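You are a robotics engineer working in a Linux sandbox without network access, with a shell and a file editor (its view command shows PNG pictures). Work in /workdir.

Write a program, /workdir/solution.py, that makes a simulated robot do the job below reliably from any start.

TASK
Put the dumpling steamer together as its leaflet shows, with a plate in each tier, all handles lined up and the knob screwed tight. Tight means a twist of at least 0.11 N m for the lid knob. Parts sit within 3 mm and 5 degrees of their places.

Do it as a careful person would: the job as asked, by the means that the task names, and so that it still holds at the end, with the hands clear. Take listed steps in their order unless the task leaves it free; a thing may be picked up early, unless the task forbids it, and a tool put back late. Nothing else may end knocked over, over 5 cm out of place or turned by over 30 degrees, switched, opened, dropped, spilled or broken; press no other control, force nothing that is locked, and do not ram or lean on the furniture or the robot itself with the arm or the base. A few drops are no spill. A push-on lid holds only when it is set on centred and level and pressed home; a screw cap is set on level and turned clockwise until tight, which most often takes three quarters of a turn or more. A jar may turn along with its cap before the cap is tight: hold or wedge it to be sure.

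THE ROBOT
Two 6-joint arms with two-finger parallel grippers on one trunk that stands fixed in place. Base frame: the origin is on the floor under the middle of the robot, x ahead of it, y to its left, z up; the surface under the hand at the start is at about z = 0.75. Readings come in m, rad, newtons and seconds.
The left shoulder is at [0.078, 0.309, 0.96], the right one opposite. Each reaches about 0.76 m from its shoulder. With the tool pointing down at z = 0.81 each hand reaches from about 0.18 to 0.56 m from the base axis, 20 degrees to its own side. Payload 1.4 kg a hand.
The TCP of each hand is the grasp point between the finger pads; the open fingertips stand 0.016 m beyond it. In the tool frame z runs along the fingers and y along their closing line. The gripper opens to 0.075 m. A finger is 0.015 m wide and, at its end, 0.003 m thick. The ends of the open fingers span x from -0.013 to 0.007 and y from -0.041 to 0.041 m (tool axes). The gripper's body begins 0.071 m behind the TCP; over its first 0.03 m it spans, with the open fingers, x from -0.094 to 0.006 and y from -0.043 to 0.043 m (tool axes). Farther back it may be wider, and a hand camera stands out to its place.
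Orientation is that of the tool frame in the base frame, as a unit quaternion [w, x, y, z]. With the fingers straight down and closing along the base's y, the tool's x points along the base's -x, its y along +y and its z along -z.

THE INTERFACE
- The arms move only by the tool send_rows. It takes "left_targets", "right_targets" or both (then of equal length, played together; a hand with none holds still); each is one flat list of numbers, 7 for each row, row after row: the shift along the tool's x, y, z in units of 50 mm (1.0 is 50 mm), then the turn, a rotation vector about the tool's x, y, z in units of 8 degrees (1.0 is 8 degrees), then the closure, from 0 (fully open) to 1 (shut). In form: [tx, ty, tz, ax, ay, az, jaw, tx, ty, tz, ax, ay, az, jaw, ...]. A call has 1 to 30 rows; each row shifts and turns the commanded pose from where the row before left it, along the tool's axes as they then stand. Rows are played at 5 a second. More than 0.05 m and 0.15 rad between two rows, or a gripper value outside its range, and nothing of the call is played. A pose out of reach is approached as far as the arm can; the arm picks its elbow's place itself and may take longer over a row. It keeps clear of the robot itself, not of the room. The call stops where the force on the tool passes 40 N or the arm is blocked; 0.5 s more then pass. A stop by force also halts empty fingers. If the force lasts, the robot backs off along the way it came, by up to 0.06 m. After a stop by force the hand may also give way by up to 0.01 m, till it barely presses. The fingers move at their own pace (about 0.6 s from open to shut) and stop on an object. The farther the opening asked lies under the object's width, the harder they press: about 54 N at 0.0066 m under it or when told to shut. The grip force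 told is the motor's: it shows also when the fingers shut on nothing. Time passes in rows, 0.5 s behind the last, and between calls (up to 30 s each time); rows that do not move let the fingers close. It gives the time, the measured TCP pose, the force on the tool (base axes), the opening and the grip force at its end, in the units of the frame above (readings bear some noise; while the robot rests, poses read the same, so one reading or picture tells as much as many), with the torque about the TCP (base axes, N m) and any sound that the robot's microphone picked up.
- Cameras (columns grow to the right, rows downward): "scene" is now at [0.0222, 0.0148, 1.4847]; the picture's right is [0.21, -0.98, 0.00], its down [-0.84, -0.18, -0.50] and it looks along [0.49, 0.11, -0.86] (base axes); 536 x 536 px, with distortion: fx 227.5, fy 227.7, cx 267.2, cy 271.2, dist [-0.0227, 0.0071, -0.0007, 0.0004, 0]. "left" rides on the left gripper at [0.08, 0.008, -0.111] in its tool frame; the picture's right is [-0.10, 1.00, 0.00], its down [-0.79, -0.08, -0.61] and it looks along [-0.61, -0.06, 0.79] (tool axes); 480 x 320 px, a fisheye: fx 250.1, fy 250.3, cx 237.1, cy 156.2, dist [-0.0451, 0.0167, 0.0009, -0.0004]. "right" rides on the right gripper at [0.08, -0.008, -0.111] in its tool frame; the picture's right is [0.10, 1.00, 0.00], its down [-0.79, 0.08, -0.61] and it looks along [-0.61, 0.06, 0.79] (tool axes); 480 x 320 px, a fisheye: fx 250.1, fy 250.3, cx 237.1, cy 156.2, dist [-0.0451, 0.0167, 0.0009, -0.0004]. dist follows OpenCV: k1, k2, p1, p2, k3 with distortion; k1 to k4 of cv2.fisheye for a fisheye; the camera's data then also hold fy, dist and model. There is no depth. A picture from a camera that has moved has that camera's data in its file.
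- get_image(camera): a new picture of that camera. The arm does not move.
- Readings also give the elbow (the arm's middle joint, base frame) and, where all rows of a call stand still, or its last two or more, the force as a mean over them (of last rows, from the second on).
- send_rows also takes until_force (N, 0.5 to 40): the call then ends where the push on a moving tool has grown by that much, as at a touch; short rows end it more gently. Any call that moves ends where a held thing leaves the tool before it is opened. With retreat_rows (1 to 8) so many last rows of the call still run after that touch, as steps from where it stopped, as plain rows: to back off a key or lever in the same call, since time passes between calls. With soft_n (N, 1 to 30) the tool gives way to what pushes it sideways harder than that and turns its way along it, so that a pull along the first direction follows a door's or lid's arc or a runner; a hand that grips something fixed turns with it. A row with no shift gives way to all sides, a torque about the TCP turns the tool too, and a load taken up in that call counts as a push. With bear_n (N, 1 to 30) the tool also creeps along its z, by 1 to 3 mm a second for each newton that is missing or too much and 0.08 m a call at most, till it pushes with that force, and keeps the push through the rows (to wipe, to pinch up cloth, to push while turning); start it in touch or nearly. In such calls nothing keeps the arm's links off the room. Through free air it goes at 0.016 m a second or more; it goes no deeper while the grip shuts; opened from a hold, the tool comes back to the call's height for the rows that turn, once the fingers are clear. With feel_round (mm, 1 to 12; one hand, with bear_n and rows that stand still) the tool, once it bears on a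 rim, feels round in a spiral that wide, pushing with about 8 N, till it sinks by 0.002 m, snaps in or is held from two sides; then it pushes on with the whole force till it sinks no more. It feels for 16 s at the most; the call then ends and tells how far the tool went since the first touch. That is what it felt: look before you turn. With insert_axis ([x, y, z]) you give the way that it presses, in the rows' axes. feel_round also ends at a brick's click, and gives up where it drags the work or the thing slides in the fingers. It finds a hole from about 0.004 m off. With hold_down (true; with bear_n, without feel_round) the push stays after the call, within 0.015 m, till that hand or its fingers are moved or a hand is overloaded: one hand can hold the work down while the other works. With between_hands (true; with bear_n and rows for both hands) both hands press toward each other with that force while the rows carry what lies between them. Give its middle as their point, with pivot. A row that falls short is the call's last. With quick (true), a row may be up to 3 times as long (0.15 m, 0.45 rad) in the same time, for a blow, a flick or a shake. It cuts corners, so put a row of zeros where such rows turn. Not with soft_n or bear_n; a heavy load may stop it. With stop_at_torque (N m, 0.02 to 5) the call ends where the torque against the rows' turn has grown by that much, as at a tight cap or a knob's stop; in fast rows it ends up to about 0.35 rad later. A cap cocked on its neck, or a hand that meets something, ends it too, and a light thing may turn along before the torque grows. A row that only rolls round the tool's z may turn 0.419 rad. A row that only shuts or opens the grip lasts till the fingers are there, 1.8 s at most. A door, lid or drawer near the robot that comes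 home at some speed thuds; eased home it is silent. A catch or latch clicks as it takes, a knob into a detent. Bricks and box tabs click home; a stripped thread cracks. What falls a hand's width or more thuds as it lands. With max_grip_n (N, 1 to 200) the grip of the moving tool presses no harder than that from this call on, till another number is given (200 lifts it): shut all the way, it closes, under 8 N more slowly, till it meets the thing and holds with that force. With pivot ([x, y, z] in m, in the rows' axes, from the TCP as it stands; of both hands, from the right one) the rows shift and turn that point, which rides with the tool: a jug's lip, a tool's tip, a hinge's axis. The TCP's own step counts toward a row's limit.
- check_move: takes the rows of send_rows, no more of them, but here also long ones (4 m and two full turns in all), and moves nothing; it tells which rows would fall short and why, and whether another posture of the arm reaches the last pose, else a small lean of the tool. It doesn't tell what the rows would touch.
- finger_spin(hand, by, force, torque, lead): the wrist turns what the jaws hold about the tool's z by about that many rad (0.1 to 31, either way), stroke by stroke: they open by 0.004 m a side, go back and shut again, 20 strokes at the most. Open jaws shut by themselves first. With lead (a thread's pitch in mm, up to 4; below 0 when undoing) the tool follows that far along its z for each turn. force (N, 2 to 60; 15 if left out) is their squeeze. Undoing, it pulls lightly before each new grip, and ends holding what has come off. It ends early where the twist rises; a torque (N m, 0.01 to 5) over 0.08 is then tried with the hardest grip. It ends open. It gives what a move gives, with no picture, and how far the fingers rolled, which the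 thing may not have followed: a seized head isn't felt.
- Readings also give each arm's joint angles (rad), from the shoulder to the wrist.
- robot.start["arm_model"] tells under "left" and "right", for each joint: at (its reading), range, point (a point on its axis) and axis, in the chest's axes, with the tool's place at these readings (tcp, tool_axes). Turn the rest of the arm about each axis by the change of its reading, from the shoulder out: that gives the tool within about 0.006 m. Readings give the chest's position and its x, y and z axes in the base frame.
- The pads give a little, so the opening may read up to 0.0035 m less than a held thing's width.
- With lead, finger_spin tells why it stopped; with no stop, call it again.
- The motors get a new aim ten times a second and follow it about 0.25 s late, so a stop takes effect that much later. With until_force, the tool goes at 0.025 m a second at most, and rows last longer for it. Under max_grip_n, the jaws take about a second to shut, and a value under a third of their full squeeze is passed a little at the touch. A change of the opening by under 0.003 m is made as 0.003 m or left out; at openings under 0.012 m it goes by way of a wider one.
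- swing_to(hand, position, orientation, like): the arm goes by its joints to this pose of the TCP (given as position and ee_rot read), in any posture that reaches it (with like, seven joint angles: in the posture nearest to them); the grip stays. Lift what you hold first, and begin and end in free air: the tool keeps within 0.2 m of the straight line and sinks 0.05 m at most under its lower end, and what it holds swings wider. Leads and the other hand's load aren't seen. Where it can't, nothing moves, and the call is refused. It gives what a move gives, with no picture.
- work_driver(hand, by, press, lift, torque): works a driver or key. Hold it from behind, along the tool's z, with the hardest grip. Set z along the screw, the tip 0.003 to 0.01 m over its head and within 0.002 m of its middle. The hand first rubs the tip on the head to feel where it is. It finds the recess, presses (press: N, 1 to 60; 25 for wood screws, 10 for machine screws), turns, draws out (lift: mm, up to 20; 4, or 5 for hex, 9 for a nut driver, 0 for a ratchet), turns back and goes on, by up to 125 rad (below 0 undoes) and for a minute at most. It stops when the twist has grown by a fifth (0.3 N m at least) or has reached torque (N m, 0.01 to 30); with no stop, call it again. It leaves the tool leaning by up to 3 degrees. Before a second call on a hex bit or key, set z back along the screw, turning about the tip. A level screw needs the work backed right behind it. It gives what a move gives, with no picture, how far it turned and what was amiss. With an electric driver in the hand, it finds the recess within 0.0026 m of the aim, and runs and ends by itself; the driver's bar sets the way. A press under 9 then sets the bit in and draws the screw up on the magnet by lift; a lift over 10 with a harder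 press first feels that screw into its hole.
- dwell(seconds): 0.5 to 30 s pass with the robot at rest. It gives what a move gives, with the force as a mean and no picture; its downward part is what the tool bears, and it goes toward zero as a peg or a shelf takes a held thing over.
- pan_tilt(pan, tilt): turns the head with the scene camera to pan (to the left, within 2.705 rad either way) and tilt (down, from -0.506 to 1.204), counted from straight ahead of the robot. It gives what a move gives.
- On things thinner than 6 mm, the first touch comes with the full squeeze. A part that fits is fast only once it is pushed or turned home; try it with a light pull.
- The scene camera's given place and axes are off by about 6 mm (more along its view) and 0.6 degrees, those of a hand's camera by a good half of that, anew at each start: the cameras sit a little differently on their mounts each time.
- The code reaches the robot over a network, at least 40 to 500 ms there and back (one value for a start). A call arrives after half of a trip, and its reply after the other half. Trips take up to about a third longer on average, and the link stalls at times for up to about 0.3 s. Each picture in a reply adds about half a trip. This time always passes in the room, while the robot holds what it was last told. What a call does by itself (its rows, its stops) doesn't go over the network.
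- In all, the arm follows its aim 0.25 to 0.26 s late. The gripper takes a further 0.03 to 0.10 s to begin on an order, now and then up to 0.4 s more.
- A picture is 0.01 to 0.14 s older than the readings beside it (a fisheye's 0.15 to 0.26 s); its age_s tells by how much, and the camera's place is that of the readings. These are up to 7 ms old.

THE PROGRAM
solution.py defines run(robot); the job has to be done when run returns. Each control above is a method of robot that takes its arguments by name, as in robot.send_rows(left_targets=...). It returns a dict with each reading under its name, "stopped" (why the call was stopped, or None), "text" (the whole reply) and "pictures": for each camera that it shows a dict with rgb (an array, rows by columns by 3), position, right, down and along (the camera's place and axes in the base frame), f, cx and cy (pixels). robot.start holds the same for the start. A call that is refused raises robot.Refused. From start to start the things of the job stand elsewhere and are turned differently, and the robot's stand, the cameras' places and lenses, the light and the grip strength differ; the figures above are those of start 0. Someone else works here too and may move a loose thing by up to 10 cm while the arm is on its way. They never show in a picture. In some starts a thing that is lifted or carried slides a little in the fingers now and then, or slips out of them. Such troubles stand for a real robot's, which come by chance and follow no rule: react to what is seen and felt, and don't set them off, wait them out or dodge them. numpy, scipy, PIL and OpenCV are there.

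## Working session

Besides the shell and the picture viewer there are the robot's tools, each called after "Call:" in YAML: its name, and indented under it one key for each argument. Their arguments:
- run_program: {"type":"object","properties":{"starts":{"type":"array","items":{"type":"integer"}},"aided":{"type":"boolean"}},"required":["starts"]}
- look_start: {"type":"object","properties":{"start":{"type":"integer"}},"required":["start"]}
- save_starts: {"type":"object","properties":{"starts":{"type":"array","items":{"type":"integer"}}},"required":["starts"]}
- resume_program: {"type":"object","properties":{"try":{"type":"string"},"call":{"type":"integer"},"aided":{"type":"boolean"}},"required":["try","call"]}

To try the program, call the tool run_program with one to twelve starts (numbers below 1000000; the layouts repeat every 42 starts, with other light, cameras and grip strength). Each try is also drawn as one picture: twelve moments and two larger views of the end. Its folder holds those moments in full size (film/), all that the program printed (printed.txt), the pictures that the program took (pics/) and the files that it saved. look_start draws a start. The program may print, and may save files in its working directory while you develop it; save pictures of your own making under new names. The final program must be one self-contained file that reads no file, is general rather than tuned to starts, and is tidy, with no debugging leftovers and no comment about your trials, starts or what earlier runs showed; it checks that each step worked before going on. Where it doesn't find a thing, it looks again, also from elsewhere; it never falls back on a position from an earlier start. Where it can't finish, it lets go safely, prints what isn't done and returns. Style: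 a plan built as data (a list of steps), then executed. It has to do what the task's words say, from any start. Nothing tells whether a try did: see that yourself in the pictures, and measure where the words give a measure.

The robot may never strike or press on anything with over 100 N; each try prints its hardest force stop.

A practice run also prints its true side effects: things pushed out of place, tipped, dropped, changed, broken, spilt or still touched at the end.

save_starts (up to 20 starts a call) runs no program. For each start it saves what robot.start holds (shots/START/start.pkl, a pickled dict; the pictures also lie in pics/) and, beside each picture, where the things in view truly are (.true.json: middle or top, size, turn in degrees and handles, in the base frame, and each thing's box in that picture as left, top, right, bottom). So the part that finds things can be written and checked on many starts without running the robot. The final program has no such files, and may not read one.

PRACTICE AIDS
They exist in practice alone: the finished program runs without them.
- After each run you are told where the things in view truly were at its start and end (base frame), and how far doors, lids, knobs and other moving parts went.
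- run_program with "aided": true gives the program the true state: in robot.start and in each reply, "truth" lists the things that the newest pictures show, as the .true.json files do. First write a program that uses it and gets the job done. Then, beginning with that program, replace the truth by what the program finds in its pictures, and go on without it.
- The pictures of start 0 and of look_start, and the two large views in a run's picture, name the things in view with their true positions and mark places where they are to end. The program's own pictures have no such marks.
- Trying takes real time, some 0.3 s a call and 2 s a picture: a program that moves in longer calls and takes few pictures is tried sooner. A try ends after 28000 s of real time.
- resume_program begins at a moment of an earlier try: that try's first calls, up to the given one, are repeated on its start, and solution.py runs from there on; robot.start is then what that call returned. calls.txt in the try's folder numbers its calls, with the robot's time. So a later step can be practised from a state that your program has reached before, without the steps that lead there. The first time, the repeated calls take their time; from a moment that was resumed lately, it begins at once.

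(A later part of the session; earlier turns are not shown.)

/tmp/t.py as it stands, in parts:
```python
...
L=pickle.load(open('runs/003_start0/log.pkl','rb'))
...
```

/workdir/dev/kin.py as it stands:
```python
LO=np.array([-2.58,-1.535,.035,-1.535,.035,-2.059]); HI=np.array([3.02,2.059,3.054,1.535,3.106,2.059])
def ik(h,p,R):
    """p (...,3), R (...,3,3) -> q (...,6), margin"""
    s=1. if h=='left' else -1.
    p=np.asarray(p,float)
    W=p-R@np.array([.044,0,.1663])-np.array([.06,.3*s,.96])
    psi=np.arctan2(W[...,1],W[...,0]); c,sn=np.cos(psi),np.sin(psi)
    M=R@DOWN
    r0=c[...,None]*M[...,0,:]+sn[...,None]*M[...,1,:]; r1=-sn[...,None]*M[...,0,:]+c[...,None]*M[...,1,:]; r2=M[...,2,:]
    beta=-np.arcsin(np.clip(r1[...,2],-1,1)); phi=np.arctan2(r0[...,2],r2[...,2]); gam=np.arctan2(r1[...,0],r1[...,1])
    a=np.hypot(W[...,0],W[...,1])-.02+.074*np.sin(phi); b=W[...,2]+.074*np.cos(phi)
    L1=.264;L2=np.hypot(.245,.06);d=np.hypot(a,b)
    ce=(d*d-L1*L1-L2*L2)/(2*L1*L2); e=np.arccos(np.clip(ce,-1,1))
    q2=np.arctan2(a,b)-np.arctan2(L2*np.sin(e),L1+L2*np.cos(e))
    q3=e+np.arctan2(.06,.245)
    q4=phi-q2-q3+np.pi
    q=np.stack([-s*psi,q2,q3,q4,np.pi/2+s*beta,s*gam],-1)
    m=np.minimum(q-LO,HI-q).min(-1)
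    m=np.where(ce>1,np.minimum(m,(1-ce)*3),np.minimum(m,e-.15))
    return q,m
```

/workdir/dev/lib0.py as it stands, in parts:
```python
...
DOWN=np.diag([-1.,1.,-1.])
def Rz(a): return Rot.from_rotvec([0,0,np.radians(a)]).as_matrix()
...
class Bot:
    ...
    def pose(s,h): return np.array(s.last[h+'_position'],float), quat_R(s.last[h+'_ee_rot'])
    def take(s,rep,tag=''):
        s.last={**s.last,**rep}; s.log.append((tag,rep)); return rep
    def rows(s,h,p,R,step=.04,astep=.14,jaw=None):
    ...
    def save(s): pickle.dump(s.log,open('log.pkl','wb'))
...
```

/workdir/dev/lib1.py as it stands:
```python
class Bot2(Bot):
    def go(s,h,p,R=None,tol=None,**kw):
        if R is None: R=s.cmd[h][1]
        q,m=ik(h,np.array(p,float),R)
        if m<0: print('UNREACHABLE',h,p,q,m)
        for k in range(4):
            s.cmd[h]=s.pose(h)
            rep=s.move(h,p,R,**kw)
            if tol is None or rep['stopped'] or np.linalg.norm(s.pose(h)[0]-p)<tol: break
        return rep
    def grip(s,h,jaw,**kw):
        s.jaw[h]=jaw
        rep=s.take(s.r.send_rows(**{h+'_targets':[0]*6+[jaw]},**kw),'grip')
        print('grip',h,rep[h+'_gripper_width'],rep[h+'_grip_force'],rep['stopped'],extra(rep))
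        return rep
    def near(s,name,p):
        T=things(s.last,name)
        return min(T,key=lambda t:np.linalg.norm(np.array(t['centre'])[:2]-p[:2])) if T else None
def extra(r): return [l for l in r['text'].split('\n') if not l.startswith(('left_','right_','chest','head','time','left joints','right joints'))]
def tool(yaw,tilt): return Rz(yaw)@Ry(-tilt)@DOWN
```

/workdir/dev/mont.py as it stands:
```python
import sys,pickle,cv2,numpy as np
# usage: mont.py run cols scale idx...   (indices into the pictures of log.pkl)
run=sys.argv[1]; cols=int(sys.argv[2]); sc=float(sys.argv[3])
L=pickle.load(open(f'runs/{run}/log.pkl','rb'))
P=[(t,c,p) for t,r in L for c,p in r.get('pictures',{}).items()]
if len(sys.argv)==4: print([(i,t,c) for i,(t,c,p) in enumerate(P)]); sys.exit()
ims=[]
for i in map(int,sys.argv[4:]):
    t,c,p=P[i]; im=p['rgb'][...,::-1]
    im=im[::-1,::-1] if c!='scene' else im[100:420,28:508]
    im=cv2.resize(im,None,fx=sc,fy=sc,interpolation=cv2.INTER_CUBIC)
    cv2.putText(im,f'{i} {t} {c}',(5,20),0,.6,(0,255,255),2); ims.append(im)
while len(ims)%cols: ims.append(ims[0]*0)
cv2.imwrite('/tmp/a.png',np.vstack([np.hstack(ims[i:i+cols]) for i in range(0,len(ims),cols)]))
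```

View /tmp/a.png

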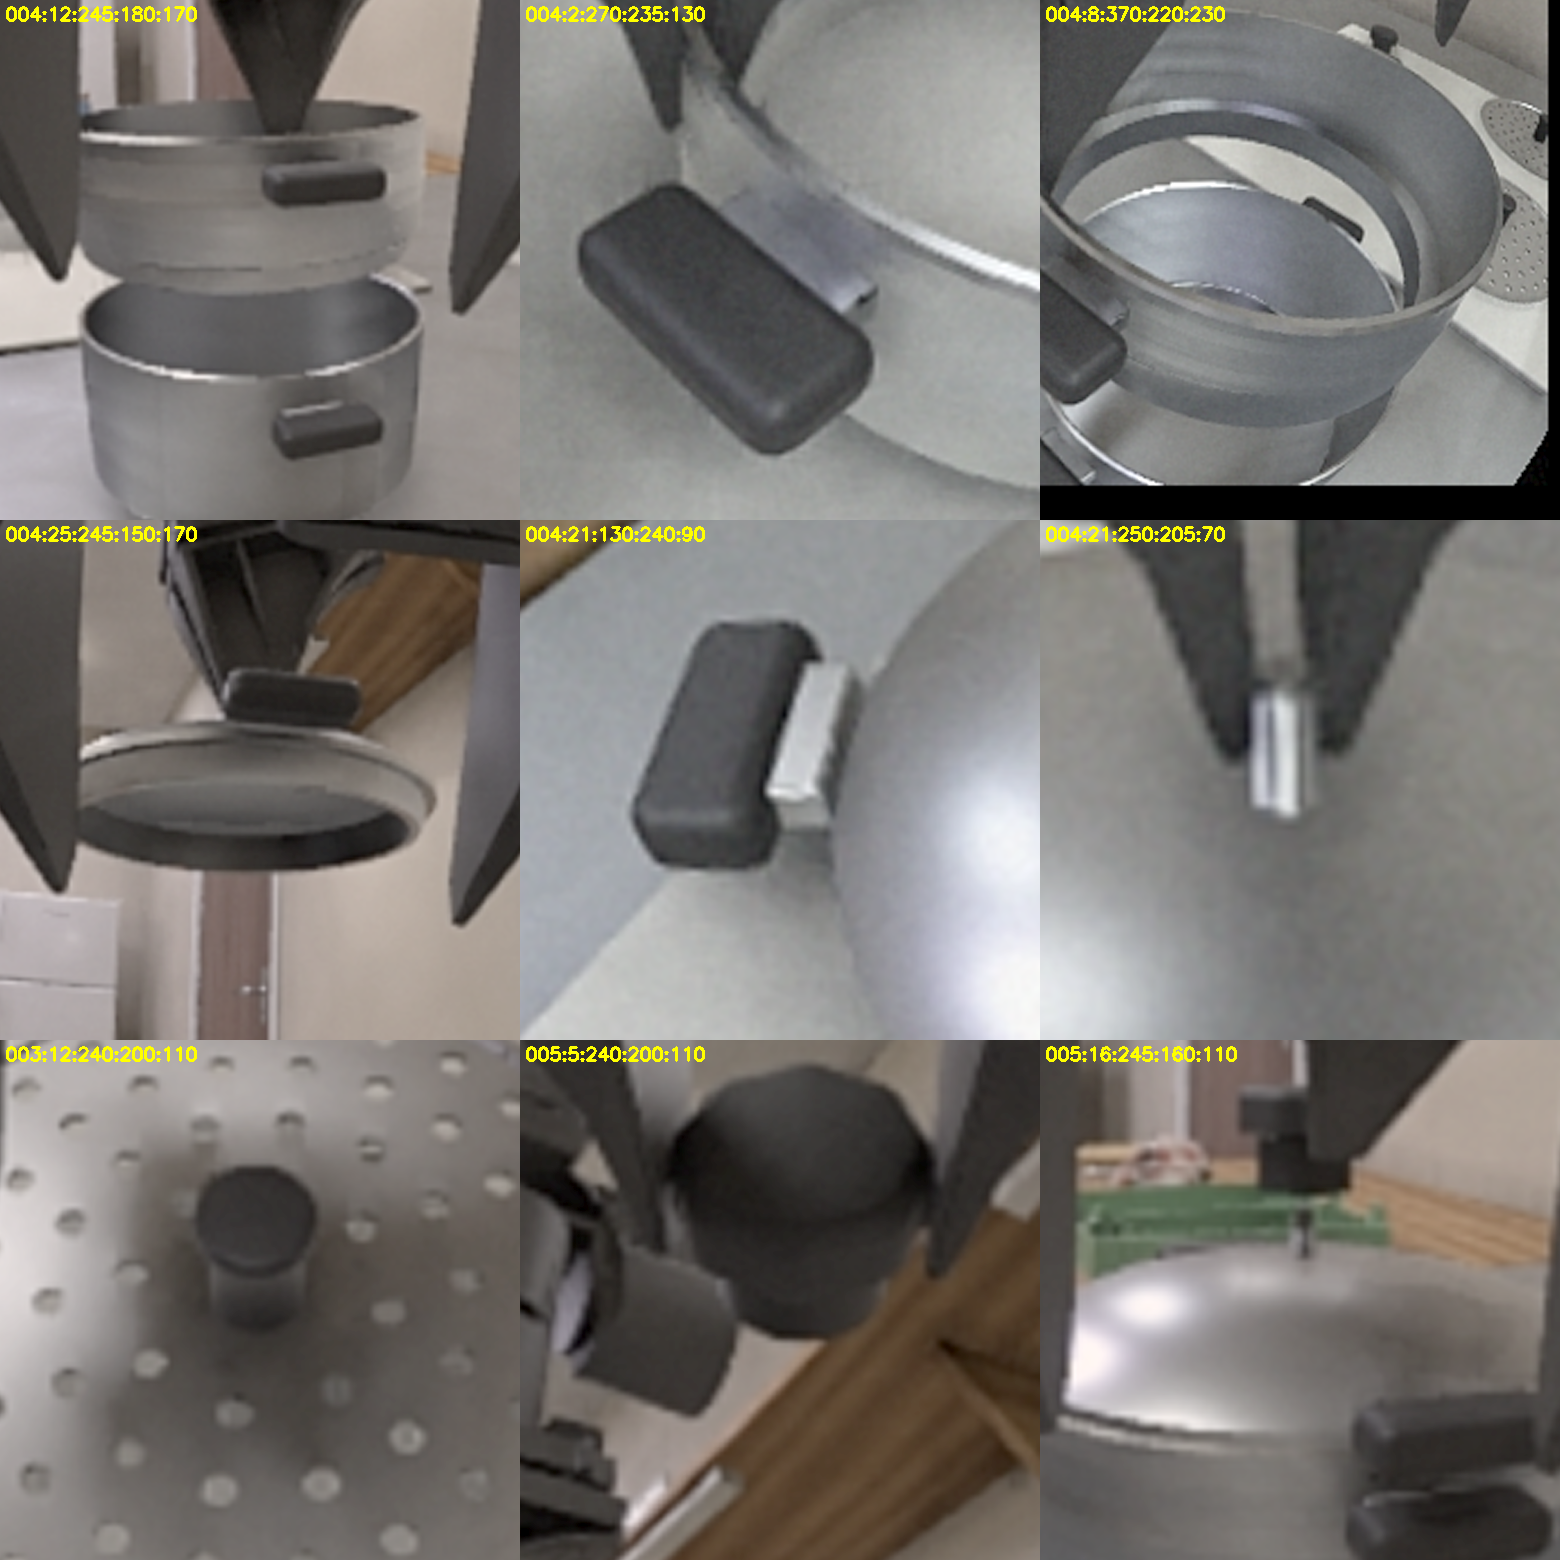

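```bash
cd /workdir; cat dev/e2.py | head -70; sed -n 1,75p runs/004_start0/calls.txt | cut -c1-60 | paste - - - | column -t -s$'\t' | cut -c1-200
```

```text
def run(robot):
    b=Bot2(robot)
    try:
        # small-move response
        b.go('left',[.36,.36,.93],tool(0,10),tag='a')
        for d in ([.001,0,0],)*4+([-.001,0,0],)*6+([0,.001,0],)*4+([0,-.001,0],)*6+([0,0,.001],)*4+([0,0,-.001],)*6:
            p0=b.pose('left')[0]; b.cmd['left']=b.pose('left'); b.move('left',p0+d,tag='step'); print('    moved',d,(b.pose('left')[0]-p0)*1e3)
        c=np.array([.346,.393,0]); yaw=0
        g=c+Rz(yaw)@[0,.071,0]
        b.go('left',g+[0,0,.86],tool(yaw,15),jaw=.55,tag='pre'); b.img('left','pre')
        b.go('left',g+[0,0,.802],tool(yaw,15),tol=.002,tag='down'); b.img('left','down')
        b.grip('left',1); b.img('left','gripped'); print(b.near('tier',c))
        b.go('left',g+[0,0,.9],tag='lift'); b.img('left','lifted'); print(b.near('tier',c))
        b.go('left',[.36,.2,.98],tag='show'); b.img('left','show'); print(b.near('tier',[.36,.13]))
        b.go('right',[.33,-.1,.95],tool(0,10),tag='obs')
        b.go('right',[.34,.0,.95],tool(70,50),tag='obs'); b.img('right','side')
        b.go('right',[.34,.02,.91],tool(70,55),tag='obs'); b.img('right','side')
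        b.go('right',[.34,.02,.89],tool(70,70),tag='obs'); b.img('right','side')
        b.go('right',[.36,.0,.90],tool(70,40),tag='obs')
        # over the pot
        pot=np.array([.407,.154,0])
        R=tool(-32,15)
        b.go('left',pot+Rz(-32)@[0,.071,0]+[0,0,.89],R,tol=.002,tag='over'); b.img('left','over')
        for k in range(3):
            t=b.near('tier',pot); print(t)
            d=pot-t['centre']; d[2]=0
            R=Rz(-91-t['yaw'])@b.pose('left')[1]
            b.go('left',b.pose('left')[0]+d,R,tol=.001,tag='fix'); b.img('left','over')
        b.img('right','side'); print(b.near('tier',pot))
        for k in range(14):
            b.cmd['left']=b.pose('left'); b.move('left',b.pose('left')[0]-[0,0,.003],tag='sink'); print(b.near('tier',pot))
        b.img('left','sunk');b.img('right','side')
        b.grip('left',.7); b.img('left','rel');b.img('right','side'); print(b.near('tier',pot), b.near('pot',pot))
        b.go('left',b.pose('left')[0]+[0,0,.06],tag='up'); b.img('left','up')
        # lid
        b.go('right',[.33,-.1,.95],tool(0,10),tag='obs')
        lid=np.array([.504,.593,0]); R=tool(30,20)
        b.go('left',[.42,.4,.92],tool(0,15),tag='via',jaw=.6)
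        b.go('left',lid+[0,0,.85],R,tol=.002,tag='pre'); b.img('left','pre')
        b.go('left',lid+[0,0,.825],R,tol=.002,tag='pre'); b.img('left','pre')
        b.go('left',lid+[0,0,.808],R,tol=.001,tag='down'); b.img('left','down')
        b.grip('left',1); b.img('left','gripped'); print(b.near('lid',lid))
        b.go('left',lid+[0,0,.9],R,tag='lift'); b.img('left','lifted'); print(b.near('lid',lid))
        b.go('left',[.38,.16,1.0],tool(-10,20),tag='show'); b.img('left','show'); print(b.near('lid',lid))
        b.go('right',[.34,.0,.95],tool(70,50),tag='obs'); b.img('right','side')
        b.go('right',[.34,.03,.92],tool(70,70),tag='obs'); b.img('right','side')
        b.go('right',[.33,-.1,.95],tool(0,10),tag='obs')
        b.go('left',pot+[0,0,.935],tool(-2,20),tol=.002,tag='over'); b.img('left','over')
        for k in range(3):
            t=b.near('steamer lid',pot); print(t)
            d=pot-t['centre']; d[2]=0
            b.go('left',b.pose('left')[0]+d,tol=.001,tag='fix'); b.img('left','over')
        for k in range(12):
            b.cmd['left']=b.pose('left'); b.move('left',b.pose('left')[0]-[0,0,.003],tag='sink'); print(b.near('steamer lid',pot))
        b.grip('left',.6); b.img('left','rel'); print(b.near('steamer lid',pot))
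        b.go('left',b.pose('left')[0]+[0,0,.05],tag='up'); b.img('left','up')
    finally:
        b.save()bash: column: command not found
```

```bash
cd /workdir; cut -c1-32 runs/004_start0/calls.txt | sed -n '45,90p' | tr '\n' ';' ; echo; grep -n -E "^(over|fix)" runs/004_start0/printed.txt | cut -c1-170 | head -12
```

```text
45 41.5 s get_image;46 42.7 s send_rows;47 42.8 s get_image;48 44.0 s send_rows;49 44.2 s get_image;50 45.7 s send_rows;51 47.2 s send_rows;52 48.1 s send_rows;53 48.3 s get_image;54 49.4 s send_rows;55 50.4 s send_rows;56 51.3 s send_rows;57 51.5 s get_image;58 52.5 s send_rows;59 53.4 s send_rows;60 54.2 s send_rows;61 55.1 s send_rows;62 55.3 s get_image;63 56.3 s send_rows;64 57.1 s send_rows;65 58.2 s send_rows;66 59.1 s send_rows;67 59.3 s get_image;68 59.6 s get_image;69 60.7 s send_rows;70 61.6 s send_rows;71 62.5 s send_rows;72 63.4 s send_rows;73 64.2 s send_rows;74 65.1 s send_rows;75 66.0 s send_rows;76 66.9 s send_rows;77 67.8 s send_rows;78 68.7 s send_rows;79 69.6 s send_rows;80 70.5 s send_rows;81 71.3 s send_rows;82 72.2 s send_rows;83 72.4 s get_image;84 72.7 s get_image;85 73.8 s send_rows;86 74.0 s get_image;87 74.3 s get_image;88 75.4 s send_rows;89 75.6 s get_image;90 78.4 s send_rows;
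76:over left t 47.2 cmd [0.4446 0.2142 0.89  ] err mm [-0.5243  1.6886  1.3   ] rot [ 0.2 -0.   0.1] F [-10.5, -0.2, -2.4] w 0.0031 stop None []
77:over left t 48.1 cmd [0.4446 0.2142 0.89  ] err mm [ 0.8757 -0.0114  1.    ] rot [ 0.2 -0.1 -0.2] F [-1.3, 0.1, -1.5] w 0.0031 stop None []
79:fix left t 49.4 cmd [0.4405 0.2172 0.891 ] err mm [ 1.1 -2.4 -4.3] rot [-0.2  0.3  0.3] F [-7.0, 1.5, -3.7] w 0.0031 stop None []
80:fix left t 50.4 cmd [0.4405 0.2172 0.891 ] err mm [0.8 0.5 1.2] rot [ 0.  -0.4 -0. ] F [0.1, -0.9, -1.8] w 0.0031 stop None []
81:fix left t 51.3 cmd [0.4405 0.2172 0.891 ] err mm [0.1 0.  0.9] rot [-0.3 -0.2  0.1] F [-0.2, -0.5, -1.4] w 0.0031 stop None []
83:fix left t 52.5 cmd [0.4436 0.2162 0.8919] err mm [-2.2  0.3 -0.2] rot [-0.1 -0.2 -0.4] F [-1.9, 0.0, -1.7] w 0.0031 stop None []
84:fix left t 53.4 cmd [0.4436 0.2162 0.8919] err mm [-0.2 -0.4  1.3] rot [-0.1  0.1 -0.2] F [-3.9, -0.8, -1.6] w 0.0031 stop None []
85:fix left t 54.2 cmd [0.4436 0.2162 0.8919] err mm [0.8 0.3 1.3] rot [-0.  -0.1 -0. ] F [2.4, -0.5, 0.1] w 0.0031 stop None []
86:fix left t 55.1 cmd [0.4436 0.2162 0.8919] err mm [ 0.7  0.3 -0.3] rot [0.  0.2 0.2] F [5.0, -1.6, -0.5] w 0.0031 stop None []
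88:fix left t 56.3 cmd [0.4423 0.2175 0.8916] err mm [ 0.3 -0.4 -1.9] rot [0.1 0.2 0.5] F [3.3, -0.9, -0.9] w 0.0031 stop None []
89:fix left t 57.1 cmd [0.4423 0.2175 0.8916] err mm [ 0.4 -0.1 -1.7] rot [-0.   0.2 -0.1] F [1.6, -1.2, -1.8] w 0.0031 stop None []
90:fix left t 58.2 cmd [0.4423 0.2175 0.8916] err mm [0.3 1.  1.2] rot [ 0.  -0.3 -0.1] F [9.2, -2.9, -0.5] w 0.0031 stop None []
```

```bash
cd /workdir; cat > dev/e5.py <<'E'
def run(robot):
    b=Bot2(robot); b.jaw['left']=1
    import io,contextlib
    def q(f,*a,**k):
        with contextlib.redirect_stdout(io.StringIO()): return f(*a,**k)
    def st(tag):
        p=b.near('pot',[.4,.15]); t=b.near('tier',[.4,.15]); d=(np.array(t['centre'])-p['centre'])*1e3
        if tag: print(tag,'d',d[:2].round(),'z',t['centre'][2],'tilt',t['tilt'],'pot',p['centre'][:2],p['yaw'],p['tilt'],'F',b.last['left_contact_force'],'zr',b.last['left_position'][2])
        return d/1e3
    def mv(d,**k):
        b.cmd['left']=b.pose('left'); q(b.move,'left',b.pose('left')[0]+d,**k)
    def servo(off):
        q(b.go,'left',np.r_[b.pose('left')[0][:2],.87])
        for k in range(6):
            e=np.array(off)*1e-3-st('')[:2]
            if np.abs(e).max()<.0005: break
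            mv(np.r_[e,.87-b.pose('left')[0][2]])
    try:
        q(b.img,'right')
        for off in [(0,0),(2,0),(3,0),(4,0),(-3,0),(0,3),(0,-3),(0,5)]:
            servo(off); st(f'{off} above')
            mv([0,0,-.018],step=.003); st('   down')
            if off==(0,0):
                for d in ([.008,0,0],[-.016,0,0],[.008,0,0],[0,.008,0],[0,-.016,0],[0,.008,0]):
                    mv(d,step=.003); st('   push')
            if b.near('tier',[.4,.15])['centre'][2]>.839:
                b.cmd['left']=b.pose('left'); p,R=b.pose('left'); rows=[]
                for i in range(1,25):
                    a=i*2*np.pi/8; r=.006*min(1,i/8,(24-i)/8)
                    rows+=b.rows('left',p+[r*np.cos(a),r*np.sin(a),max(.853-p[2],-.001*i)],R)
                b.take(robot.send_rows(left_targets=[float(x) for r in rows for x in r])); st('   wiggle')
    finally:
        b.save()
E
cat dev/lib0.py dev/kin.py dev/lib1.py dev/e5.py > solution.py
```

```text
(no output)
```

Call:
resume_program:
  try: "004_start0"
  call: 68
  aided: true

```text
start 0: the program ran to its end; ended at 157 s after 64 calls; force stops 0; side effects: st tier is still touched; picture: runs/009_start0/film.png
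truly, at the start (base frame, m): steamer pot middle [0.407, 0.154, 0.785], turned -91.0 degrees; steamer tier middle [0.346, 0.393, 0.784], turned -59.0 degrees; perforated plate middle [0.316, -0.077, 0.77], turned 172.0 degrees; steamer tier middle [0.516, 0.403, 0.784], turned -59.0 degrees; perforated plate middle [0.575, -0.093, 0.768], turned 76.0 degrees; steamer tier middle [0.334, 0.582, 0.784], turned -59.0 degrees; perforated plate middle [0.296, -0.248, 0.77], turned -2.0 degrees; steamer lid middle [0.504, 0.593, 0.78], turned -59.0 degrees; lid knob middle [0.486, -0.266, 0.77], turned 155.0 degrees; plate board middle [0.389, -0.143, 0.754], turned -94.0 degrees; tier board middle [0.425, 0.493, 0.754], turned -87.0 degrees
truly, at the end (base frame, m): steamer pot middle [0.408, 0.148, 0.785], turned -92.0 degrees; steamer tier middle [0.41, 0.151, 0.846], turned -91.0 degrees; perforated plate middle [0.316, -0.077, 0.77], turned 172.0 degrees; steamer tier middle [0.516, 0.403, 0.784], turned -59.0 degrees; perforated plate middle [0.575, -0.093, 0.768], turned 76.0 degrees; steamer tier middle [0.334, 0.582, 0.784], turned -59.0 degrees; perforated plate middle [0.296, -0.248, 0.77], turned -2.0 degrees; steamer lid middle [0.504, 0.593, 0.78], turned -59.0 degrees; lid knob middle [0.486, -0.266, 0.77], turned 155.0 degrees; plate board middle [0.389, -0.143, 0.754], turned -94.0 degrees; tier board middle [0.425, 0.493, 0.754], turned -87.0 degrees; steamer leaflet middle [0.81, 0.182, 0.883], turned -84.0 degrees
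 zr 0.8699
   down d [ 1. -1.] z 0.837 tilt 1 pot [0.407, 0.154] -91.0 0 F [-0.5, 0.5, 0.8] zr 0.8539
   push d [ 1. -1.] z 0.836 tilt 0 pot [0.407, 0.154] -92.0 0 F [-4.3, 1.4, -0.1] zr 0.8524
   push d [-2. -1.] z 0.838 tilt 1 pot [0.407, 0.154] -92.0 0 F [3.1, -0.3, 0.4] zr 0.8538
   push d [-2. -1.] z 0.837 tilt 1 pot [0.407, 0.154] -92.0 0 F [-2.9, 0.8, 0.2] zr 0.8531
   push d [-1.  1.] z 0.837 tilt 1 pot [0.407, 0.154] -92.0 0 F [-2.1, -0.9, -0.5] zr 0.8527
   push d [-1. -2.] z 0.837 tilt 1 pot [0.407, 0.153] -92.0 0 F [-2.1, 2.1, -0.2] zr 0.8531
   push d [-1. -2.] z 0.837 tilt 1 pot [0.407, 0.153] -92.0 0 F [0.7, -0.6, -1.0] zr 0.8531
(2, 0) above d [2. 0.] z 0.852 tilt 1 pot [0.406, 0.153] -92.0 0 F [-1.1, -0.5, -2.1] zr 0.8693
   down d [2. 0.] z 0.84 tilt 1 pot [0.406, 0.153] -92.0 0 F [0.3, -1.2, -0.1] zr 0.8568
   wiggle d [1. 0.] z 0.836 tilt 0 pot [0.407, 0.152] -92.0 0 F [0.0, 0.7, 0.2] zr 0.8523
(3, 0) above d [ 2. -1.] z 0.853 tilt 1 pot [0.407, 0.152] -92.0 0 F [-1.5, -0.3, -1.5] zr 0.87
   down d [ 6. -2.] z 0.846 tilt 0 pot [0.407, 0.152] -92.0 0 F [0.0, 1.7, 2.1] zr 0.8623
   wiggle d [ 9. -4.] z 0.845 tilt 2 pot [0.408, 0.151] -92.0 0 F [-2.3, 0.2, 4.6] zr 0.8607
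(4, 0) above d [5. 1.] z 0.853 tilt 1 pot [0.408, 0.151] -92.0 0 F [-0.4, 1.4, -0.1] zr 0.8698
   down d [6. 0.] z 0.846 tilt 0 pot [0.408, 0.151] -92.0 0 F [5.4, 0.3, 6.8] zr 0.8618
   wiggle d [8. 0.] z 0.845 tilt 1 pot [0.408, 0.151] -92.0 0 F [0.8, 2.0, 7.7] zr 0.8613
(-3, 0) above d [-3.  0.] z 0.856 tilt 2 pot [0.407, 0.151] -92.0 0 F [-10.1, 1.6, -3.1] zr 0.8722
   down d [-1.  0.] z 0.842 tilt 2 pot [0.407, 0.151] -92.0 0 F [-0.1, -0.3, 0.9] zr 0.8586
   wiggle d [ 0. -1.] z 0.837 tilt 1 pot [0.407, 0.15] -92.0 0 F [-0.3, 0.5, -0.4] zr 0.8536
(0, 3) above d [0. 3.] z 0.852 tilt 2 pot [0.406, 0.15] -92.0 0 F [2.7, 0.3, -0.8] zr 0.8696
   down d [1. 1.] z 0.839 tilt 2 pot [0.406, 0.15] -92.0 0 F [0.2, 0.3, -0.2] zr 0.8555
(0, -3) above d [ 0. -3.] z 0.853 tilt 3 pot [0.406, 0.151] -92.0 0 F [4.5, -0.8, -2.6] zr 0.8707
   down d [ 1. -2.] z 0.846 tilt 2 pot [0.406, 0.15] -92.0 0 F [-1.8, -0.4, 0.8] zr 0.8625
   wiggle d [ 2. -1.] z 0.837 tilt 1 pot [0.407, 0.148] -92.0 0 F [-3.5, 0.8, 1.2] zr 0.853
(0, 5) above d [0. 6.] z 0.852 tilt 3 pot [0.407, 0.148] -92.0 0 F [1.5, -0.3, -2.2] zr 0.8694
   down d [1. 5.] z 0.847 tilt 2 pot [0.407, 0.148] -92.0 0 F [3.2, 0.0, 4.4] zr 0.8637
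   wiggle d [2. 3.] z 0.846 tilt 1 pot [0.408, 0.148] -92.0 0 F [-3.8, 1.2, 7.4] zr 0.8624
```

```bash
cd /workdir; cat dev/e3.py | cut -c1-220; cut -c1-32 runs/005_start0/calls.txt | sed -n '180,218p' | tr '\n' ';'
```

```text
def run(robot):
    b=Bot2(robot)
    def kn(): 
        t=b.near('knob',[0,0]); l=b.near('steamer lid',[0,0]); print('   knob',t and (t['centre'],t['yaw'],t['tilt']),'lid',l and (l['centre'],l['yaw'],l['tilt']),'T',b.last['left_ft_torque'],'F',b.last['left_contact_for
    try:
        b.jaw['left']=.6
        b.go('left',[.33,.3,1.0],tool(0,0),tag='away')
        k=np.array([.486,-.266,0])
        b.go('right',k+[0,0,.83],tool(0,10),jaw=.2,tag='pre',tol=.002); b.img('right','pre')
        b.go('right',k+[0,0,.782],tol=.002,tag='down'); b.img('right','down')
        b.grip('right',1,max_grip_n=20); b.img('right','gripped'); kn()
        b.go('right',k+[0,0,.83],tag='lift'); b.img('right','lifted'); kn()
        b.go('right',[.36,-.0,.95],tool(60,60),tag='show'); b.img('right','show'); kn()
        b.go('right',[.36,.05,1.0],tool(60,110),tag='show'); b.img('right','show'); kn()
        b.go('left',[.37,.14,1.03],tool(-60,40),tag='obs',jaw=0); b.img('left','under'); kn()
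        b.go('left',[.33,.3,1.0],tool(0,0),tag='away')
        b.go('right',[.36,-.0,.95],tool(60,60),tag='show')
        s=np.array([.42,-.03,0])
        b.go('right',s+[0,0,.83],tool(30,10),tag='over')
        b.go('right',s+[0,0,.783],tol=.002,tag='down')
        b.grip('right',.2); b.img('right','rel'); t=kn()
        b.go('right',s+[0,0,.86],tag='up'); b.go('right',[.3,-.25,.95],tool(0,0),tag='away')
        k=np.array(t['centre'])*[1,1,0]
        b.go('left',[.38,.0,.96],tool(-40,0),jaw=.2,tag='via')
        b.go('left',k+[0,0,.83],tool(-40,0),jaw=.2,tag='pre',tol=.002); b.img('left','pre')
        b.go('left',k+[0,0,.783],tol=.002,tag='down'); b.img('left','down')
        b.grip('left',1,max_grip_n=20); b.img('left','gripped'); kn()
        b.go('left',k+[-.02,0,.88],tag='lift');b.go('left',[.38,.03,.94],tag='lift'); b.img('left','lifted'); kn()
        pot=np.array([.407,.154,0])
        b.go('left',pot+[0,0,.935],tool(-20,0),tol=.002,tag='over'); b.img('left','over')
        b.go('right',[.36,.03,.9],tool(70,40),tag='obs')
        for k in range(3):
            t=kn()
            d=pot-t['centre']; d[2]=.912-t['centre'][2]
            b.go('left',b.pose('left')[0]+d,tol=.001,tag='fix'); b.img('left','over')
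        b.img('right','side'); kn()
        for k in range(8):
            b.cmd['left']=b.pose('left'); b.move('left',b.pose('left')[0]-[0,0,.002],tag='sink'); kn()
        b.img('left','sunk');b.img('right','side')
        for k in range(5):
            r=b.take(robot.finger_spin(hand='left',by=3.14,force=15,torque=.15,lead=1.0)); kn()
            b.img('right','side'); kn()
    finally:
        b.save()
180 173.7 s send_rows;181 174.6 s send_rows;182 175.4 s send_rows;183 175.6 s get_image;184 178.8 s send_rows;185 179.0 s get_image;186 180.7 s send_rows;187 182.7 s send_rows;188 182.8 s get_image;189 184.4 s send_rows;190 185.3 s send_rows;191 185.5 s get_image;192 188.2 s send_rows;193 189.3 s send_rows;194 190.2 s send_rows;195 191.1 s send_rows;196 192.2 s send_rows;197 192.4 s get_image;198 193.8 s send_rows;199 195.4 s send_rows;200 196.8 s send_rows;201 198.4 s send_rows;202 198.6 s get_image;203 200.2 s send_rows;204 201.0 s send_rows;205 201.2 s get_image;206 201.5 s get_image;207 203.0 s send_rows;208 204.0 s send_rows;209 205.0 s send_rows;210 205.8 s send_rows;211 206.7 s send_rows;212 207.6 s send_rows;213 208.5 s send_rows;214 209.6 s send_rows;215 209.7 s get_image;216 210.0 s get_image;217 279.9 s finger_spin;218 280.1 s get_image;
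```

```bash
cd /workdir; cat > dev/e6.py <<'E'
def run(robot):
    b=Bot2(robot); b.jaw['left']=1
    import io,contextlib
    def q(f,*a,**k):
        with contextlib.redirect_stdout(io.StringIO()): return f(*a,**k)
    def st(tag):
        p=b.near('steamer lid',[.4,.15]); t=b.near('knob',[.4,.15]); d=(np.array(t['centre'])-p['centre'])*1e3
        if tag: print(tag,'d',d.round(),'tilt',t['tilt'],'lid',p['centre'],p['yaw'],p['tilt'],'Fz',b.last['left_contact_force'][2],'zr',b.last['left_position'][2],b.last['stopped'])
        return d/1e3
    def mv(d,**k):
        b.cmd['left']=b.pose('left'); q(b.move,'left',b.pose('left')[0]+d,**k)
    def servo(off):
        mv([0,0,.038-st('')[2]])
        for k in range(8):
            e=np.r_[np.array(off)*1e-3,.038]-st('')
            if np.abs(e[:2]).max()<.0005: break
            mv(e)
    try:
        q(b.img,'right')
        for off in [(0,4),(0,-3),(3,0),(0,2),(-2,0),(0,-2),(2,0),(0,1),(-1,0)]:
            servo(off); st(f'{off} above')
            mv([0,0,-.010],step=.002); d=st('   down')
            if d[2]>.031:
                b.cmd['left']=b.pose('left'); p,R=b.pose('left'); rows=[]
                b.take(robot.send_rows(left_targets=[0,0,0,0,0,0,1]*3,bear_n=3,feel_round=5)); d=st('   feel'); print(extra(b.last)[:2])
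            if d[2]<.031: q(b.img,'left');q(b.img,'right')
    finally:
        b.save()
E
cat dev/lib0.py dev/kin.py dev/lib1.py dev/e6.py > solution.py
```

```text
(no output)
```

Call:
resume_program:
  try: "005_start0"
  call: 206
  aided: true

```text
start 0: the program ran to its end; ended at 336 s after 97 calls; force stops 0; side effects: st knob is still touched; picture: runs/010_start0/film.png
truly, at the start (base frame, m): steamer pot middle [0.407, 0.154, 0.785], turned -91.0 degrees; steamer tier middle [0.346, 0.393, 0.784], turned -59.0 degrees; perforated plate middle [0.316, -0.077, 0.77], turned 172.0 degrees; steamer tier middle [0.516, 0.403, 0.784], turned -59.0 degrees; perforated plate middle [0.575, -0.093, 0.768], turned 76.0 degrees; steamer tier middle [0.334, 0.582, 0.784], turned -59.0 degrees; perforated plate middle [0.296, -0.248, 0.77], turned -2.0 degrees; steamer lid middle [0.504, 0.593, 0.78], turned -59.0 degrees; lid knob middle [0.486, -0.266, 0.77], turned 155.0 degrees; plate board middle [0.389, -0.143, 0.754], turned -94.0 degrees; tier board middle [0.425, 0.493, 0.754], turned -87.0 degrees
truly, at the end (base frame, m): steamer pot middle [0.407, 0.154, 0.785], turned -91.0 degrees; steamer tier middle [0.408, 0.154, 0.836], turned -92.0 degrees; perforated plate middle [0.316, -0.077, 0.77], turned 172.0 degrees; steamer tier middle [0.516, 0.403, 0.784], turned -59.0 degrees; perforated plate middle [0.575, -0.093, 0.768], turned 76.0 degrees; steamer tier middle [0.334, 0.582, 0.784], turned -59.0 degrees; perforated plate middle [0.296, -0.248, 0.77], turned -2.0 degrees; steamer lid middle [0.42, 0.163, 0.981], turned -93.0 degrees; lid knob middle [0.416, 0.164, 1.007], turned -158.0 degrees; plate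 board middle [0.389, -0.143, 0.754], turned -94.0 degrees; steamer leaflet middle [0.81, 0.182, 0.883], turned -84.0 degrees; tier board middle [0.425, 0.493, 0.754], turned -87.0 degrees
(0, 4) above d [ 0.  4. 37.] tilt 0 lid [0.407, 0.154, 0.874] -92.0 0 Fz 1.5 zr 0.9214 None
   down d [ 1.  4. 34.] tilt 1 lid [0.407, 0.154, 0.874] -92.0 0 Fz 2.9 zr 0.9177 None
   feel d [ 1.  5. 34.] tilt 2 lid [0.407, 0.154, 0.874] -92.0 0 Fz 10.0 zr 0.9169 None
['the left tool went since the first touch: [0.0007, 0.0012, -0.0003]']
(0, -3) above d [ 0. -3. 39.] tilt 1 lid [0.407, 0.153, 0.874] -92.0 0 Fz -2.5 zr 0.9221 None
   down d [ 0. -1. 33.] tilt 0 lid [0.407, 0.153, 0.874] -92.0 0 Fz -1.4 zr 0.916 None
   feel d [ 0.  0. 26.] tilt 0 lid [0.407, 0.154, 0.874] -93.0 0 Fz 7.8 zr 0.9083 None
['the left tool went since the first touch: [-0.0001, 0.0022, -0.0011]']
(3, 0) above d [ 0.  0. 26.] tilt 1 lid [0.427, 0.156, 0.929] -92.0 1 Fz 0.9 zr 0.9641 None
   down d [-1.  0. 27.] tilt 1 lid [0.429, 0.156, 0.919] -93.0 1 Fz 2.2 zr 0.9546 None
(0, 2) above d [-1.  0. 26.] tilt 2 lid [0.424, 0.162, 0.945] -93.0 2 Fz 1.6 zr 0.9799 None
   down d [-1.  0. 26.] tilt 3 lid [0.426, 0.162, 0.934] -93.0 2 Fz 2.6 zr 0.9695 None
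(-2, 0) above d [-2.  0. 27.] tilt 3 lid [0.425, 0.163, 0.947] -92.0 3 Fz 3.7 zr 0.9828 None
   down d [-2.  1. 27.] tilt 3 lid [0.424, 0.163, 0.939] -92.0 3 Fz -6.4 zr 0.9741 None
(0, -2) above d [-2.  1. 26.] tilt 4 lid [0.422, 0.162, 0.96] -92.0 4 Fz 2.4 zr 0.9948 None
   down d [-2.  1. 26.] tilt 4 lid [0.422, 0.162, 0.95] -92.0 4 Fz -4.7 zr 0.9841 None
(2, 0) above d [-3.  0. 26.] tilt 6 lid [0.422, 0.162, 0.972] -93.0 6 Fz 3.2 zr 1.0063 None
   down d [-2.  1. 26.] tilt 6 lid [0.422, 0.162, 0.961] -93.0 6 Fz 3.3 zr 0.9958 None
(0, 1) above d [-4.  1. 26.] tilt 7 lid [0.423, 0.164, 0.979] -93.0 7 Fz 4.6 zr 1.014 None
   down d [-3.  1. 26.] tilt 7 lid [0.421, 0.163, 0.971] -93.0 7 Fz 2.1 zr 1.0058 None
(-1, 0) above d [-4.  1. 26.] tilt 9 lid [0.419, 0.164, 0.991] -93.0 9 Fz 4.5 zr 1.0256 None
   down d [-3.  1. 26.] tilt 8 lid [0.419, 0.163, 0.982] -93.0 8 Fz -4.4 zr 1.0162 None
```

```bash
cd /workdir; cut -c1-260 runs/010_start0/printed.txt
```

```text
(0, 4) above d [ 0.  4. 37.] tilt 0 lid [0.407, 0.154, 0.874] -92.0 0 Fz 1.5 zr 0.9214 None
   down d [ 1.  4. 34.] tilt 1 lid [0.407, 0.154, 0.874] -92.0 0 Fz 2.9 zr 0.9177 None
   feel d [ 1.  5. 34.] tilt 2 lid [0.407, 0.154, 0.874] -92.0 0 Fz 10.0 zr 0.9169 None
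['the left tool went since the first touch: [0.0007, 0.0012, -0.0003]']
(0, -3) above d [ 0. -3. 39.] tilt 1 lid [0.407, 0.153, 0.874] -92.0 0 Fz -2.5 zr 0.9221 None
   down d [ 0. -1. 33.] tilt 0 lid [0.407, 0.153, 0.874] -92.0 0 Fz -1.4 zr 0.916 None
   feel d [ 0.  0. 26.] tilt 0 lid [0.407, 0.154, 0.874] -93.0 0 Fz 7.8 zr 0.9083 None
['the left tool went since the first touch: [-0.0001, 0.0022, -0.0011]']
(3, 0) above d [ 0.  0. 26.] tilt 1 lid [0.427, 0.156, 0.929] -92.0 1 Fz 0.9 zr 0.9641 None
   down d [-1.  0. 27.] tilt 1 lid [0.429, 0.156, 0.919] -93.0 1 Fz 2.2 zr 0.9546 None
(0, 2) above d [-1.  0. 26.] tilt 2 lid [0.424, 0.162, 0.945] -93.0 2 Fz 1.6 zr 0.9799 None
   down d [-1.  0. 26.] tilt 3 lid [0.426, 0.162, 0.934] -93.0 2 Fz 2.6 zr 0.9695 None
(-2, 0) above d [-2.  0. 27.] tilt 3 lid [0.425, 0.163, 0.947] -92.0 3 Fz 3.7 zr 0.9828 None
   down d [-2.  1. 27.] tilt 3 lid [0.424, 0.163, 0.939] -92.0 3 Fz -6.4 zr 0.9741 None
(0, -2) above d [-2.  1. 26.] tilt 4 lid [0.422, 0.162, 0.96] -92.0 4 Fz 2.4 zr 0.9948 None
   down d [-2.  1. 26.] tilt 4 lid [0.422, 0.162, 0.95] -92.0 4 Fz -4.7 zr 0.9841 None
(2, 0) above d [-3.  0. 26.] tilt 6 lid [0.422, 0.162, 0.972] -93.0 6 Fz 3.2 zr 1.0063 None
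   down d [-2.  1. 26.] tilt 6 lid [0.422, 0.162, 0.961] -93.0 6 Fz 3.3 zr 0.9958 None
(0, 1) above d [-4.  1. 26.] tilt 7 lid [0.423, 0.164, 0.979] -93.0 7 Fz 4.6 zr 1.014 None
   down d [-3.  1. 26.] tilt 7 lid [0.421, 0.163, 0.971] -93.0 7 Fz 2.1 zr 1.0058 None
(-1, 0) above d [-4.  1. 26.] tilt 9 lid [0.419, 0.164, 0.991] -93.0 9 Fz 4.5 zr 1.0256 None
   down d [-3.  1. 26.] tilt 8 lid [0.419, 0.163, 0.982] -93.0 8 Fz -4.4 zr 1.0162 None
```

```bash
cd /workdir; cat > dev/e7.py <<'E'
def run(robot):
    b=Bot2(robot); b.jaw['left']=1
    import io,contextlib
    def q(f,*a,**k):
        with contextlib.redirect_stdout(io.StringIO()): return f(*a,**k)
    def kn(tag=''): 
        t=b.near('knob',[0,0]); l=b.near('steamer lid',[0,0]); ti=b.near('tier',[.4,.15]); L=b.last
        print(tag,'rel',(t['yaw']-l['yaw'])%360,'lid',l['centre'],l['yaw'],l['tilt'],'tier',ti['yaw'],'Tz',L['left_ft_torque'][2],'w',L['left_gripper_width'],L['left_grip_force'],L['stopped'],[e[:60] for e in extra(L)][:2]); return t,l
    def turn(deg,c,n,**kw):
        p,R=b.pose('left'); b.cmd['left']=(p,R); rows=[]
        for i in range(1,n+1):
            Q=Rz(deg*i/n); rows+=b.rows('left',c+Q@(p-c),Q@R)
        b.take(robot.send_rows(left_targets=[float(x) for r in rows for x in r],**kw))
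    try:
        q(b.img,'right'); t,l=kn()
        p,R=b.pose('left'); c=p+[-.0055,-.0015,0]; print(p,t['centre'],Rot.from_matrix(R@DOWN).as_euler('zyx',degrees=True))
        q(b.grip,'left',.4)
        u=Rz(l['yaw'])@[1,0,0]; C=np.array(l['centre'])*[1,1,0]
        if u[1]>0: u=-u
        Rr=tool(np.degrees(np.arctan2(-u[1],-u[0])),40)
        q(b.go,'right',C+u*.12+[0,0,.905],Rr,jaw=.25,tol=.002); q(b.img,'right')
        q(b.go,'right',C+u*.097+[0,0,.878],Rr,tol=.002); q(b.img,'right'); kn('fork')
        q(b.grip,'right',.47); q(b.img,'right'); kn('fork')
        for F,T in ((3,.12),(3,.12),(5,.12),(8,.12),(8,.12),(12,.12),(20,.12),(20,.2),(20,.3),(30,.4),(60,.6),(60,1.)):
            q(b.grip,'left',1,max_grip_n=F); kn(f'F{F} T{T} grip')
            turn(-40,c,12,stop_at_torque=T); kn('   turn %.0f'%np.degrees(Rot.from_matrix(b.pose('left')[1]@R.T).as_rotvec()[2]))
            q(b.grip,'left',.4)
            q(b.go,'left',p,R,tol=.002)
        q(b.img,'right'); kn()
    finally:
        b.save()
E
cat dev/lib0.py dev/kin.py dev/lib1.py dev/e7.py > solution.py
```

```text
(no output)
```

Call:
resume_program:
  try: "008_start0"
  call: 452
  aided: true

```text
start 0: the program ran to its end; ended at 717 s after 75 calls; force stops 0; side effects: none; picture: runs/011_start0/film.png
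truly, at the start (base frame, m): steamer pot middle [0.407, 0.154, 0.785], turned -91.0 degrees; steamer tier middle [0.346, 0.393, 0.784], turned -59.0 degrees; perforated plate middle [0.316, -0.077, 0.77], turned 172.0 degrees; steamer tier middle [0.516, 0.403, 0.784], turned -59.0 degrees; perforated plate middle [0.575, -0.093, 0.768], turned 76.0 degrees; steamer tier middle [0.334, 0.582, 0.784], turned -59.0 degrees; perforated plate middle [0.296, -0.248, 0.77], turned -2.0 degrees; steamer lid middle [0.504, 0.593, 0.78], turned -59.0 degrees; lid knob middle [0.486, -0.266, 0.77], turned 155.0 degrees; plate board middle [0.389, -0.143, 0.754], turned -94.0 degrees; tier board middle [0.425, 0.493, 0.754], turned -87.0 degrees
truly, at the end (base frame, m): steamer pot middle [0.42, 0.148, 0.785], turned -105.0 degrees; steamer tier middle [0.42, 0.147, 0.836], turned -124.0 degrees; perforated plate middle [0.316, -0.077, 0.77], turned 172.0 degrees; steamer tier middle [0.516, 0.403, 0.784], turned -59.0 degrees; perforated plate middle [0.575, -0.093, 0.768], turned 76.0 degrees; steamer tier middle [0.334, 0.582, 0.784], turned -59.0 degrees; perforated plate middle [0.296, -0.248, 0.77], turned -2.0 degrees; steamer lid middle [0.421, 0.145, 0.874], turned -93.0 degrees; lid knob middle [0.421, 0.145, 0.896], turned -146.0 degrees; plate board middle [0.389, -0.143, 0.754], turned -94.0 degrees; tier board middle [0.425, 0.493, 0.754], turned -87.0 degrees; steamer leaflet middle [0.81, 0.182, 0.883], turned -84.0 degrees
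.874] -134.0 0 tier -105.0 Tz 0.02 w 0.0309 11.2 None []
   turn -30 rel 311.0 lid [0.415, 0.155, 0.875] -164.0 1 tier -106.0 Tz 0.02 w 0.0309 10.2 stopped in row 11 (left hand): the torque grew by the amount asked; the commanded pose is now the measured one ['stopped in row 11 (left hand): the torque grew by the amount']
F8 T0.12 grip rel 311.0 lid [0.414, 0.153, 0.874] -164.0 0 tier -106.0 Tz -0.04 w 0.0309 9.6 None []
   turn -32 rel 311.0 lid [0.416, 0.154, 0.874] 165.0 0 tier -109.0 Tz -0.02 w 0.0307 9.6 stopped in row 12 (left hand): the torque grew by the amount asked; the commanded pose is now the measured one ['stopped in row 12 (left hand): the torque grew by the amount']
F12 T0.12 grip rel 311.0 lid [0.416, 0.152, 0.874] 165.0 0 tier -109.0 Tz -0.04 w 0.0307 14.2 None []
   turn -35 rel 310.0 lid [0.417, 0.152, 0.874] 132.0 0 tier -111.0 Tz 0.08 w 0.0307 14.3 stopped in row 12 (left hand): the torque grew by the amount asked; the commanded pose is now the measured one ['stopped in row 12 (left hand): the torque grew by the amount']
F20 T0.12 grip rel 310.0 lid [0.417, 0.152, 0.874] 132.0 0 tier -111.0 Tz 0.01 w 0.0307 16.5 None []
   turn -37 rel 309.0 lid [0.418, 0.152, 0.876] 96.0 1 tier -113.0 Tz 0.02 w 0.0307 16.5 stopped in row 12 (left hand): the torque grew by the amount asked; the commanded pose is now the measured one ['stopped in row 12 (left hand): the torque grew by the amount']
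F20 T0.2 grip rel 309.0 lid [0.417, 0.151, 0.874] 96.0 0 tier -113.0 Tz -0.06 w 0.0307 16.0 None []
   turn -38 rel 309.0 lid [0.418, 0.151, 0.876] 58.0 1 tier -115.0 Tz 0.13 w 0.0307 15.7 None []
F20 T0.3 grip rel 310.0 lid [0.418, 0.15, 0.874] 58.0 0 tier -115.0 Tz 0.04 w 0.0307 16.3 None []
   turn -39 rel 309.0 lid [0.418, 0.149, 0.876] 20.0 1 tier -116.0 Tz 0.04 w 0.0307 16.3 None []
F30 T0.4 grip rel 309.0 lid [0.418, 0.149, 0.874] 20.0 0 tier -116.0 Tz -0.02 w 0.0307 27.3 None []
   turn -39 rel 309.0 lid [0.419, 0.148, 0.876] -18.0 1 tier -119.0 Tz 0.14 w 0.0307 27.2 None []
F60 T0.6 grip rel 308.0 lid [0.42, 0.151, 0.874] -17.0 0 tier -119.0 Tz 0.0 w 0.0309 53.7 None []
   turn -39 rel 307.0 lid [0.42, 0.146, 0.876] -55.0 1 tier -122.0 Tz 0.07 w 0.0309 54.1 None []
F60 T1.0 grip rel 307.0 lid [0.421, 0.148, 0.874] -55.0 0 tier -122.0 Tz -0.04 w 0.0309 54.2 None []
   turn -39 rel 307.0 lid [0.42, 0.145, 0.876] -93.0 2 tier -124.0 Tz 0.14 w 0.0309 54.0 None []
 rel 307.0 lid [0.421, 0.145, 0.874] -93.0 0 tier -124.0 Tz 0.06 w 0.045 0.1 None ['taken']
```

```bash
cd /workdir; head -8 runs/011_start0/printed.txt | cut -c1-200; python3 dev/mont.py 011_start0 2 1.4 1 2 3 4
```

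```text
 rel 311.0 lid [0.411, 0.153, 0.874] -110.0 0 tier -102.0 Tz -0.06 w 0.0309 16.5 None ['taken']
[0.4157 0.1566 0.9112] [0.411, 0.153, 0.896] [-19.5843   0.      -0.    ]
fork rel 311.0 lid [0.411, 0.153, 0.874] -110.0 0 tier -102.0 Tz -0.02 w 0.045 0.1 None ['taken']
fork rel 311.0 lid [0.411, 0.153, 0.874] -110.0 0 tier -102.0 Tz 0.01 w 0.045 0.1 None ['taken']
F3 T0.12 grip rel 311.0 lid [0.411, 0.153, 0.874] -110.0 0 tier -102.0 Tz -0.02 w 0.0309 5.7 None []
   turn -24 rel 311.0 lid [0.412, 0.156, 0.874] -112.0 0 tier -103.0 Tz -0.03 w 0.0302 0.5 stopped in row 10 (left hand): the torque grew by the amount asked; the commanded pose is now the measured on
F3 T0.12 grip rel 311.0 lid [0.41, 0.155, 0.874] -112.0 0 tier -103.0 Tz 0.05 w 0.0312 4.7 None []
   turn -26 rel 311.0 lid [0.413, 0.156, 0.874] -114.0 0 tier -103.0 Tz -0.03 w 0.0309 4.4 stopped in row 10 (left hand): the torque grew by the amount asked; the commanded pose is now the measured on
```

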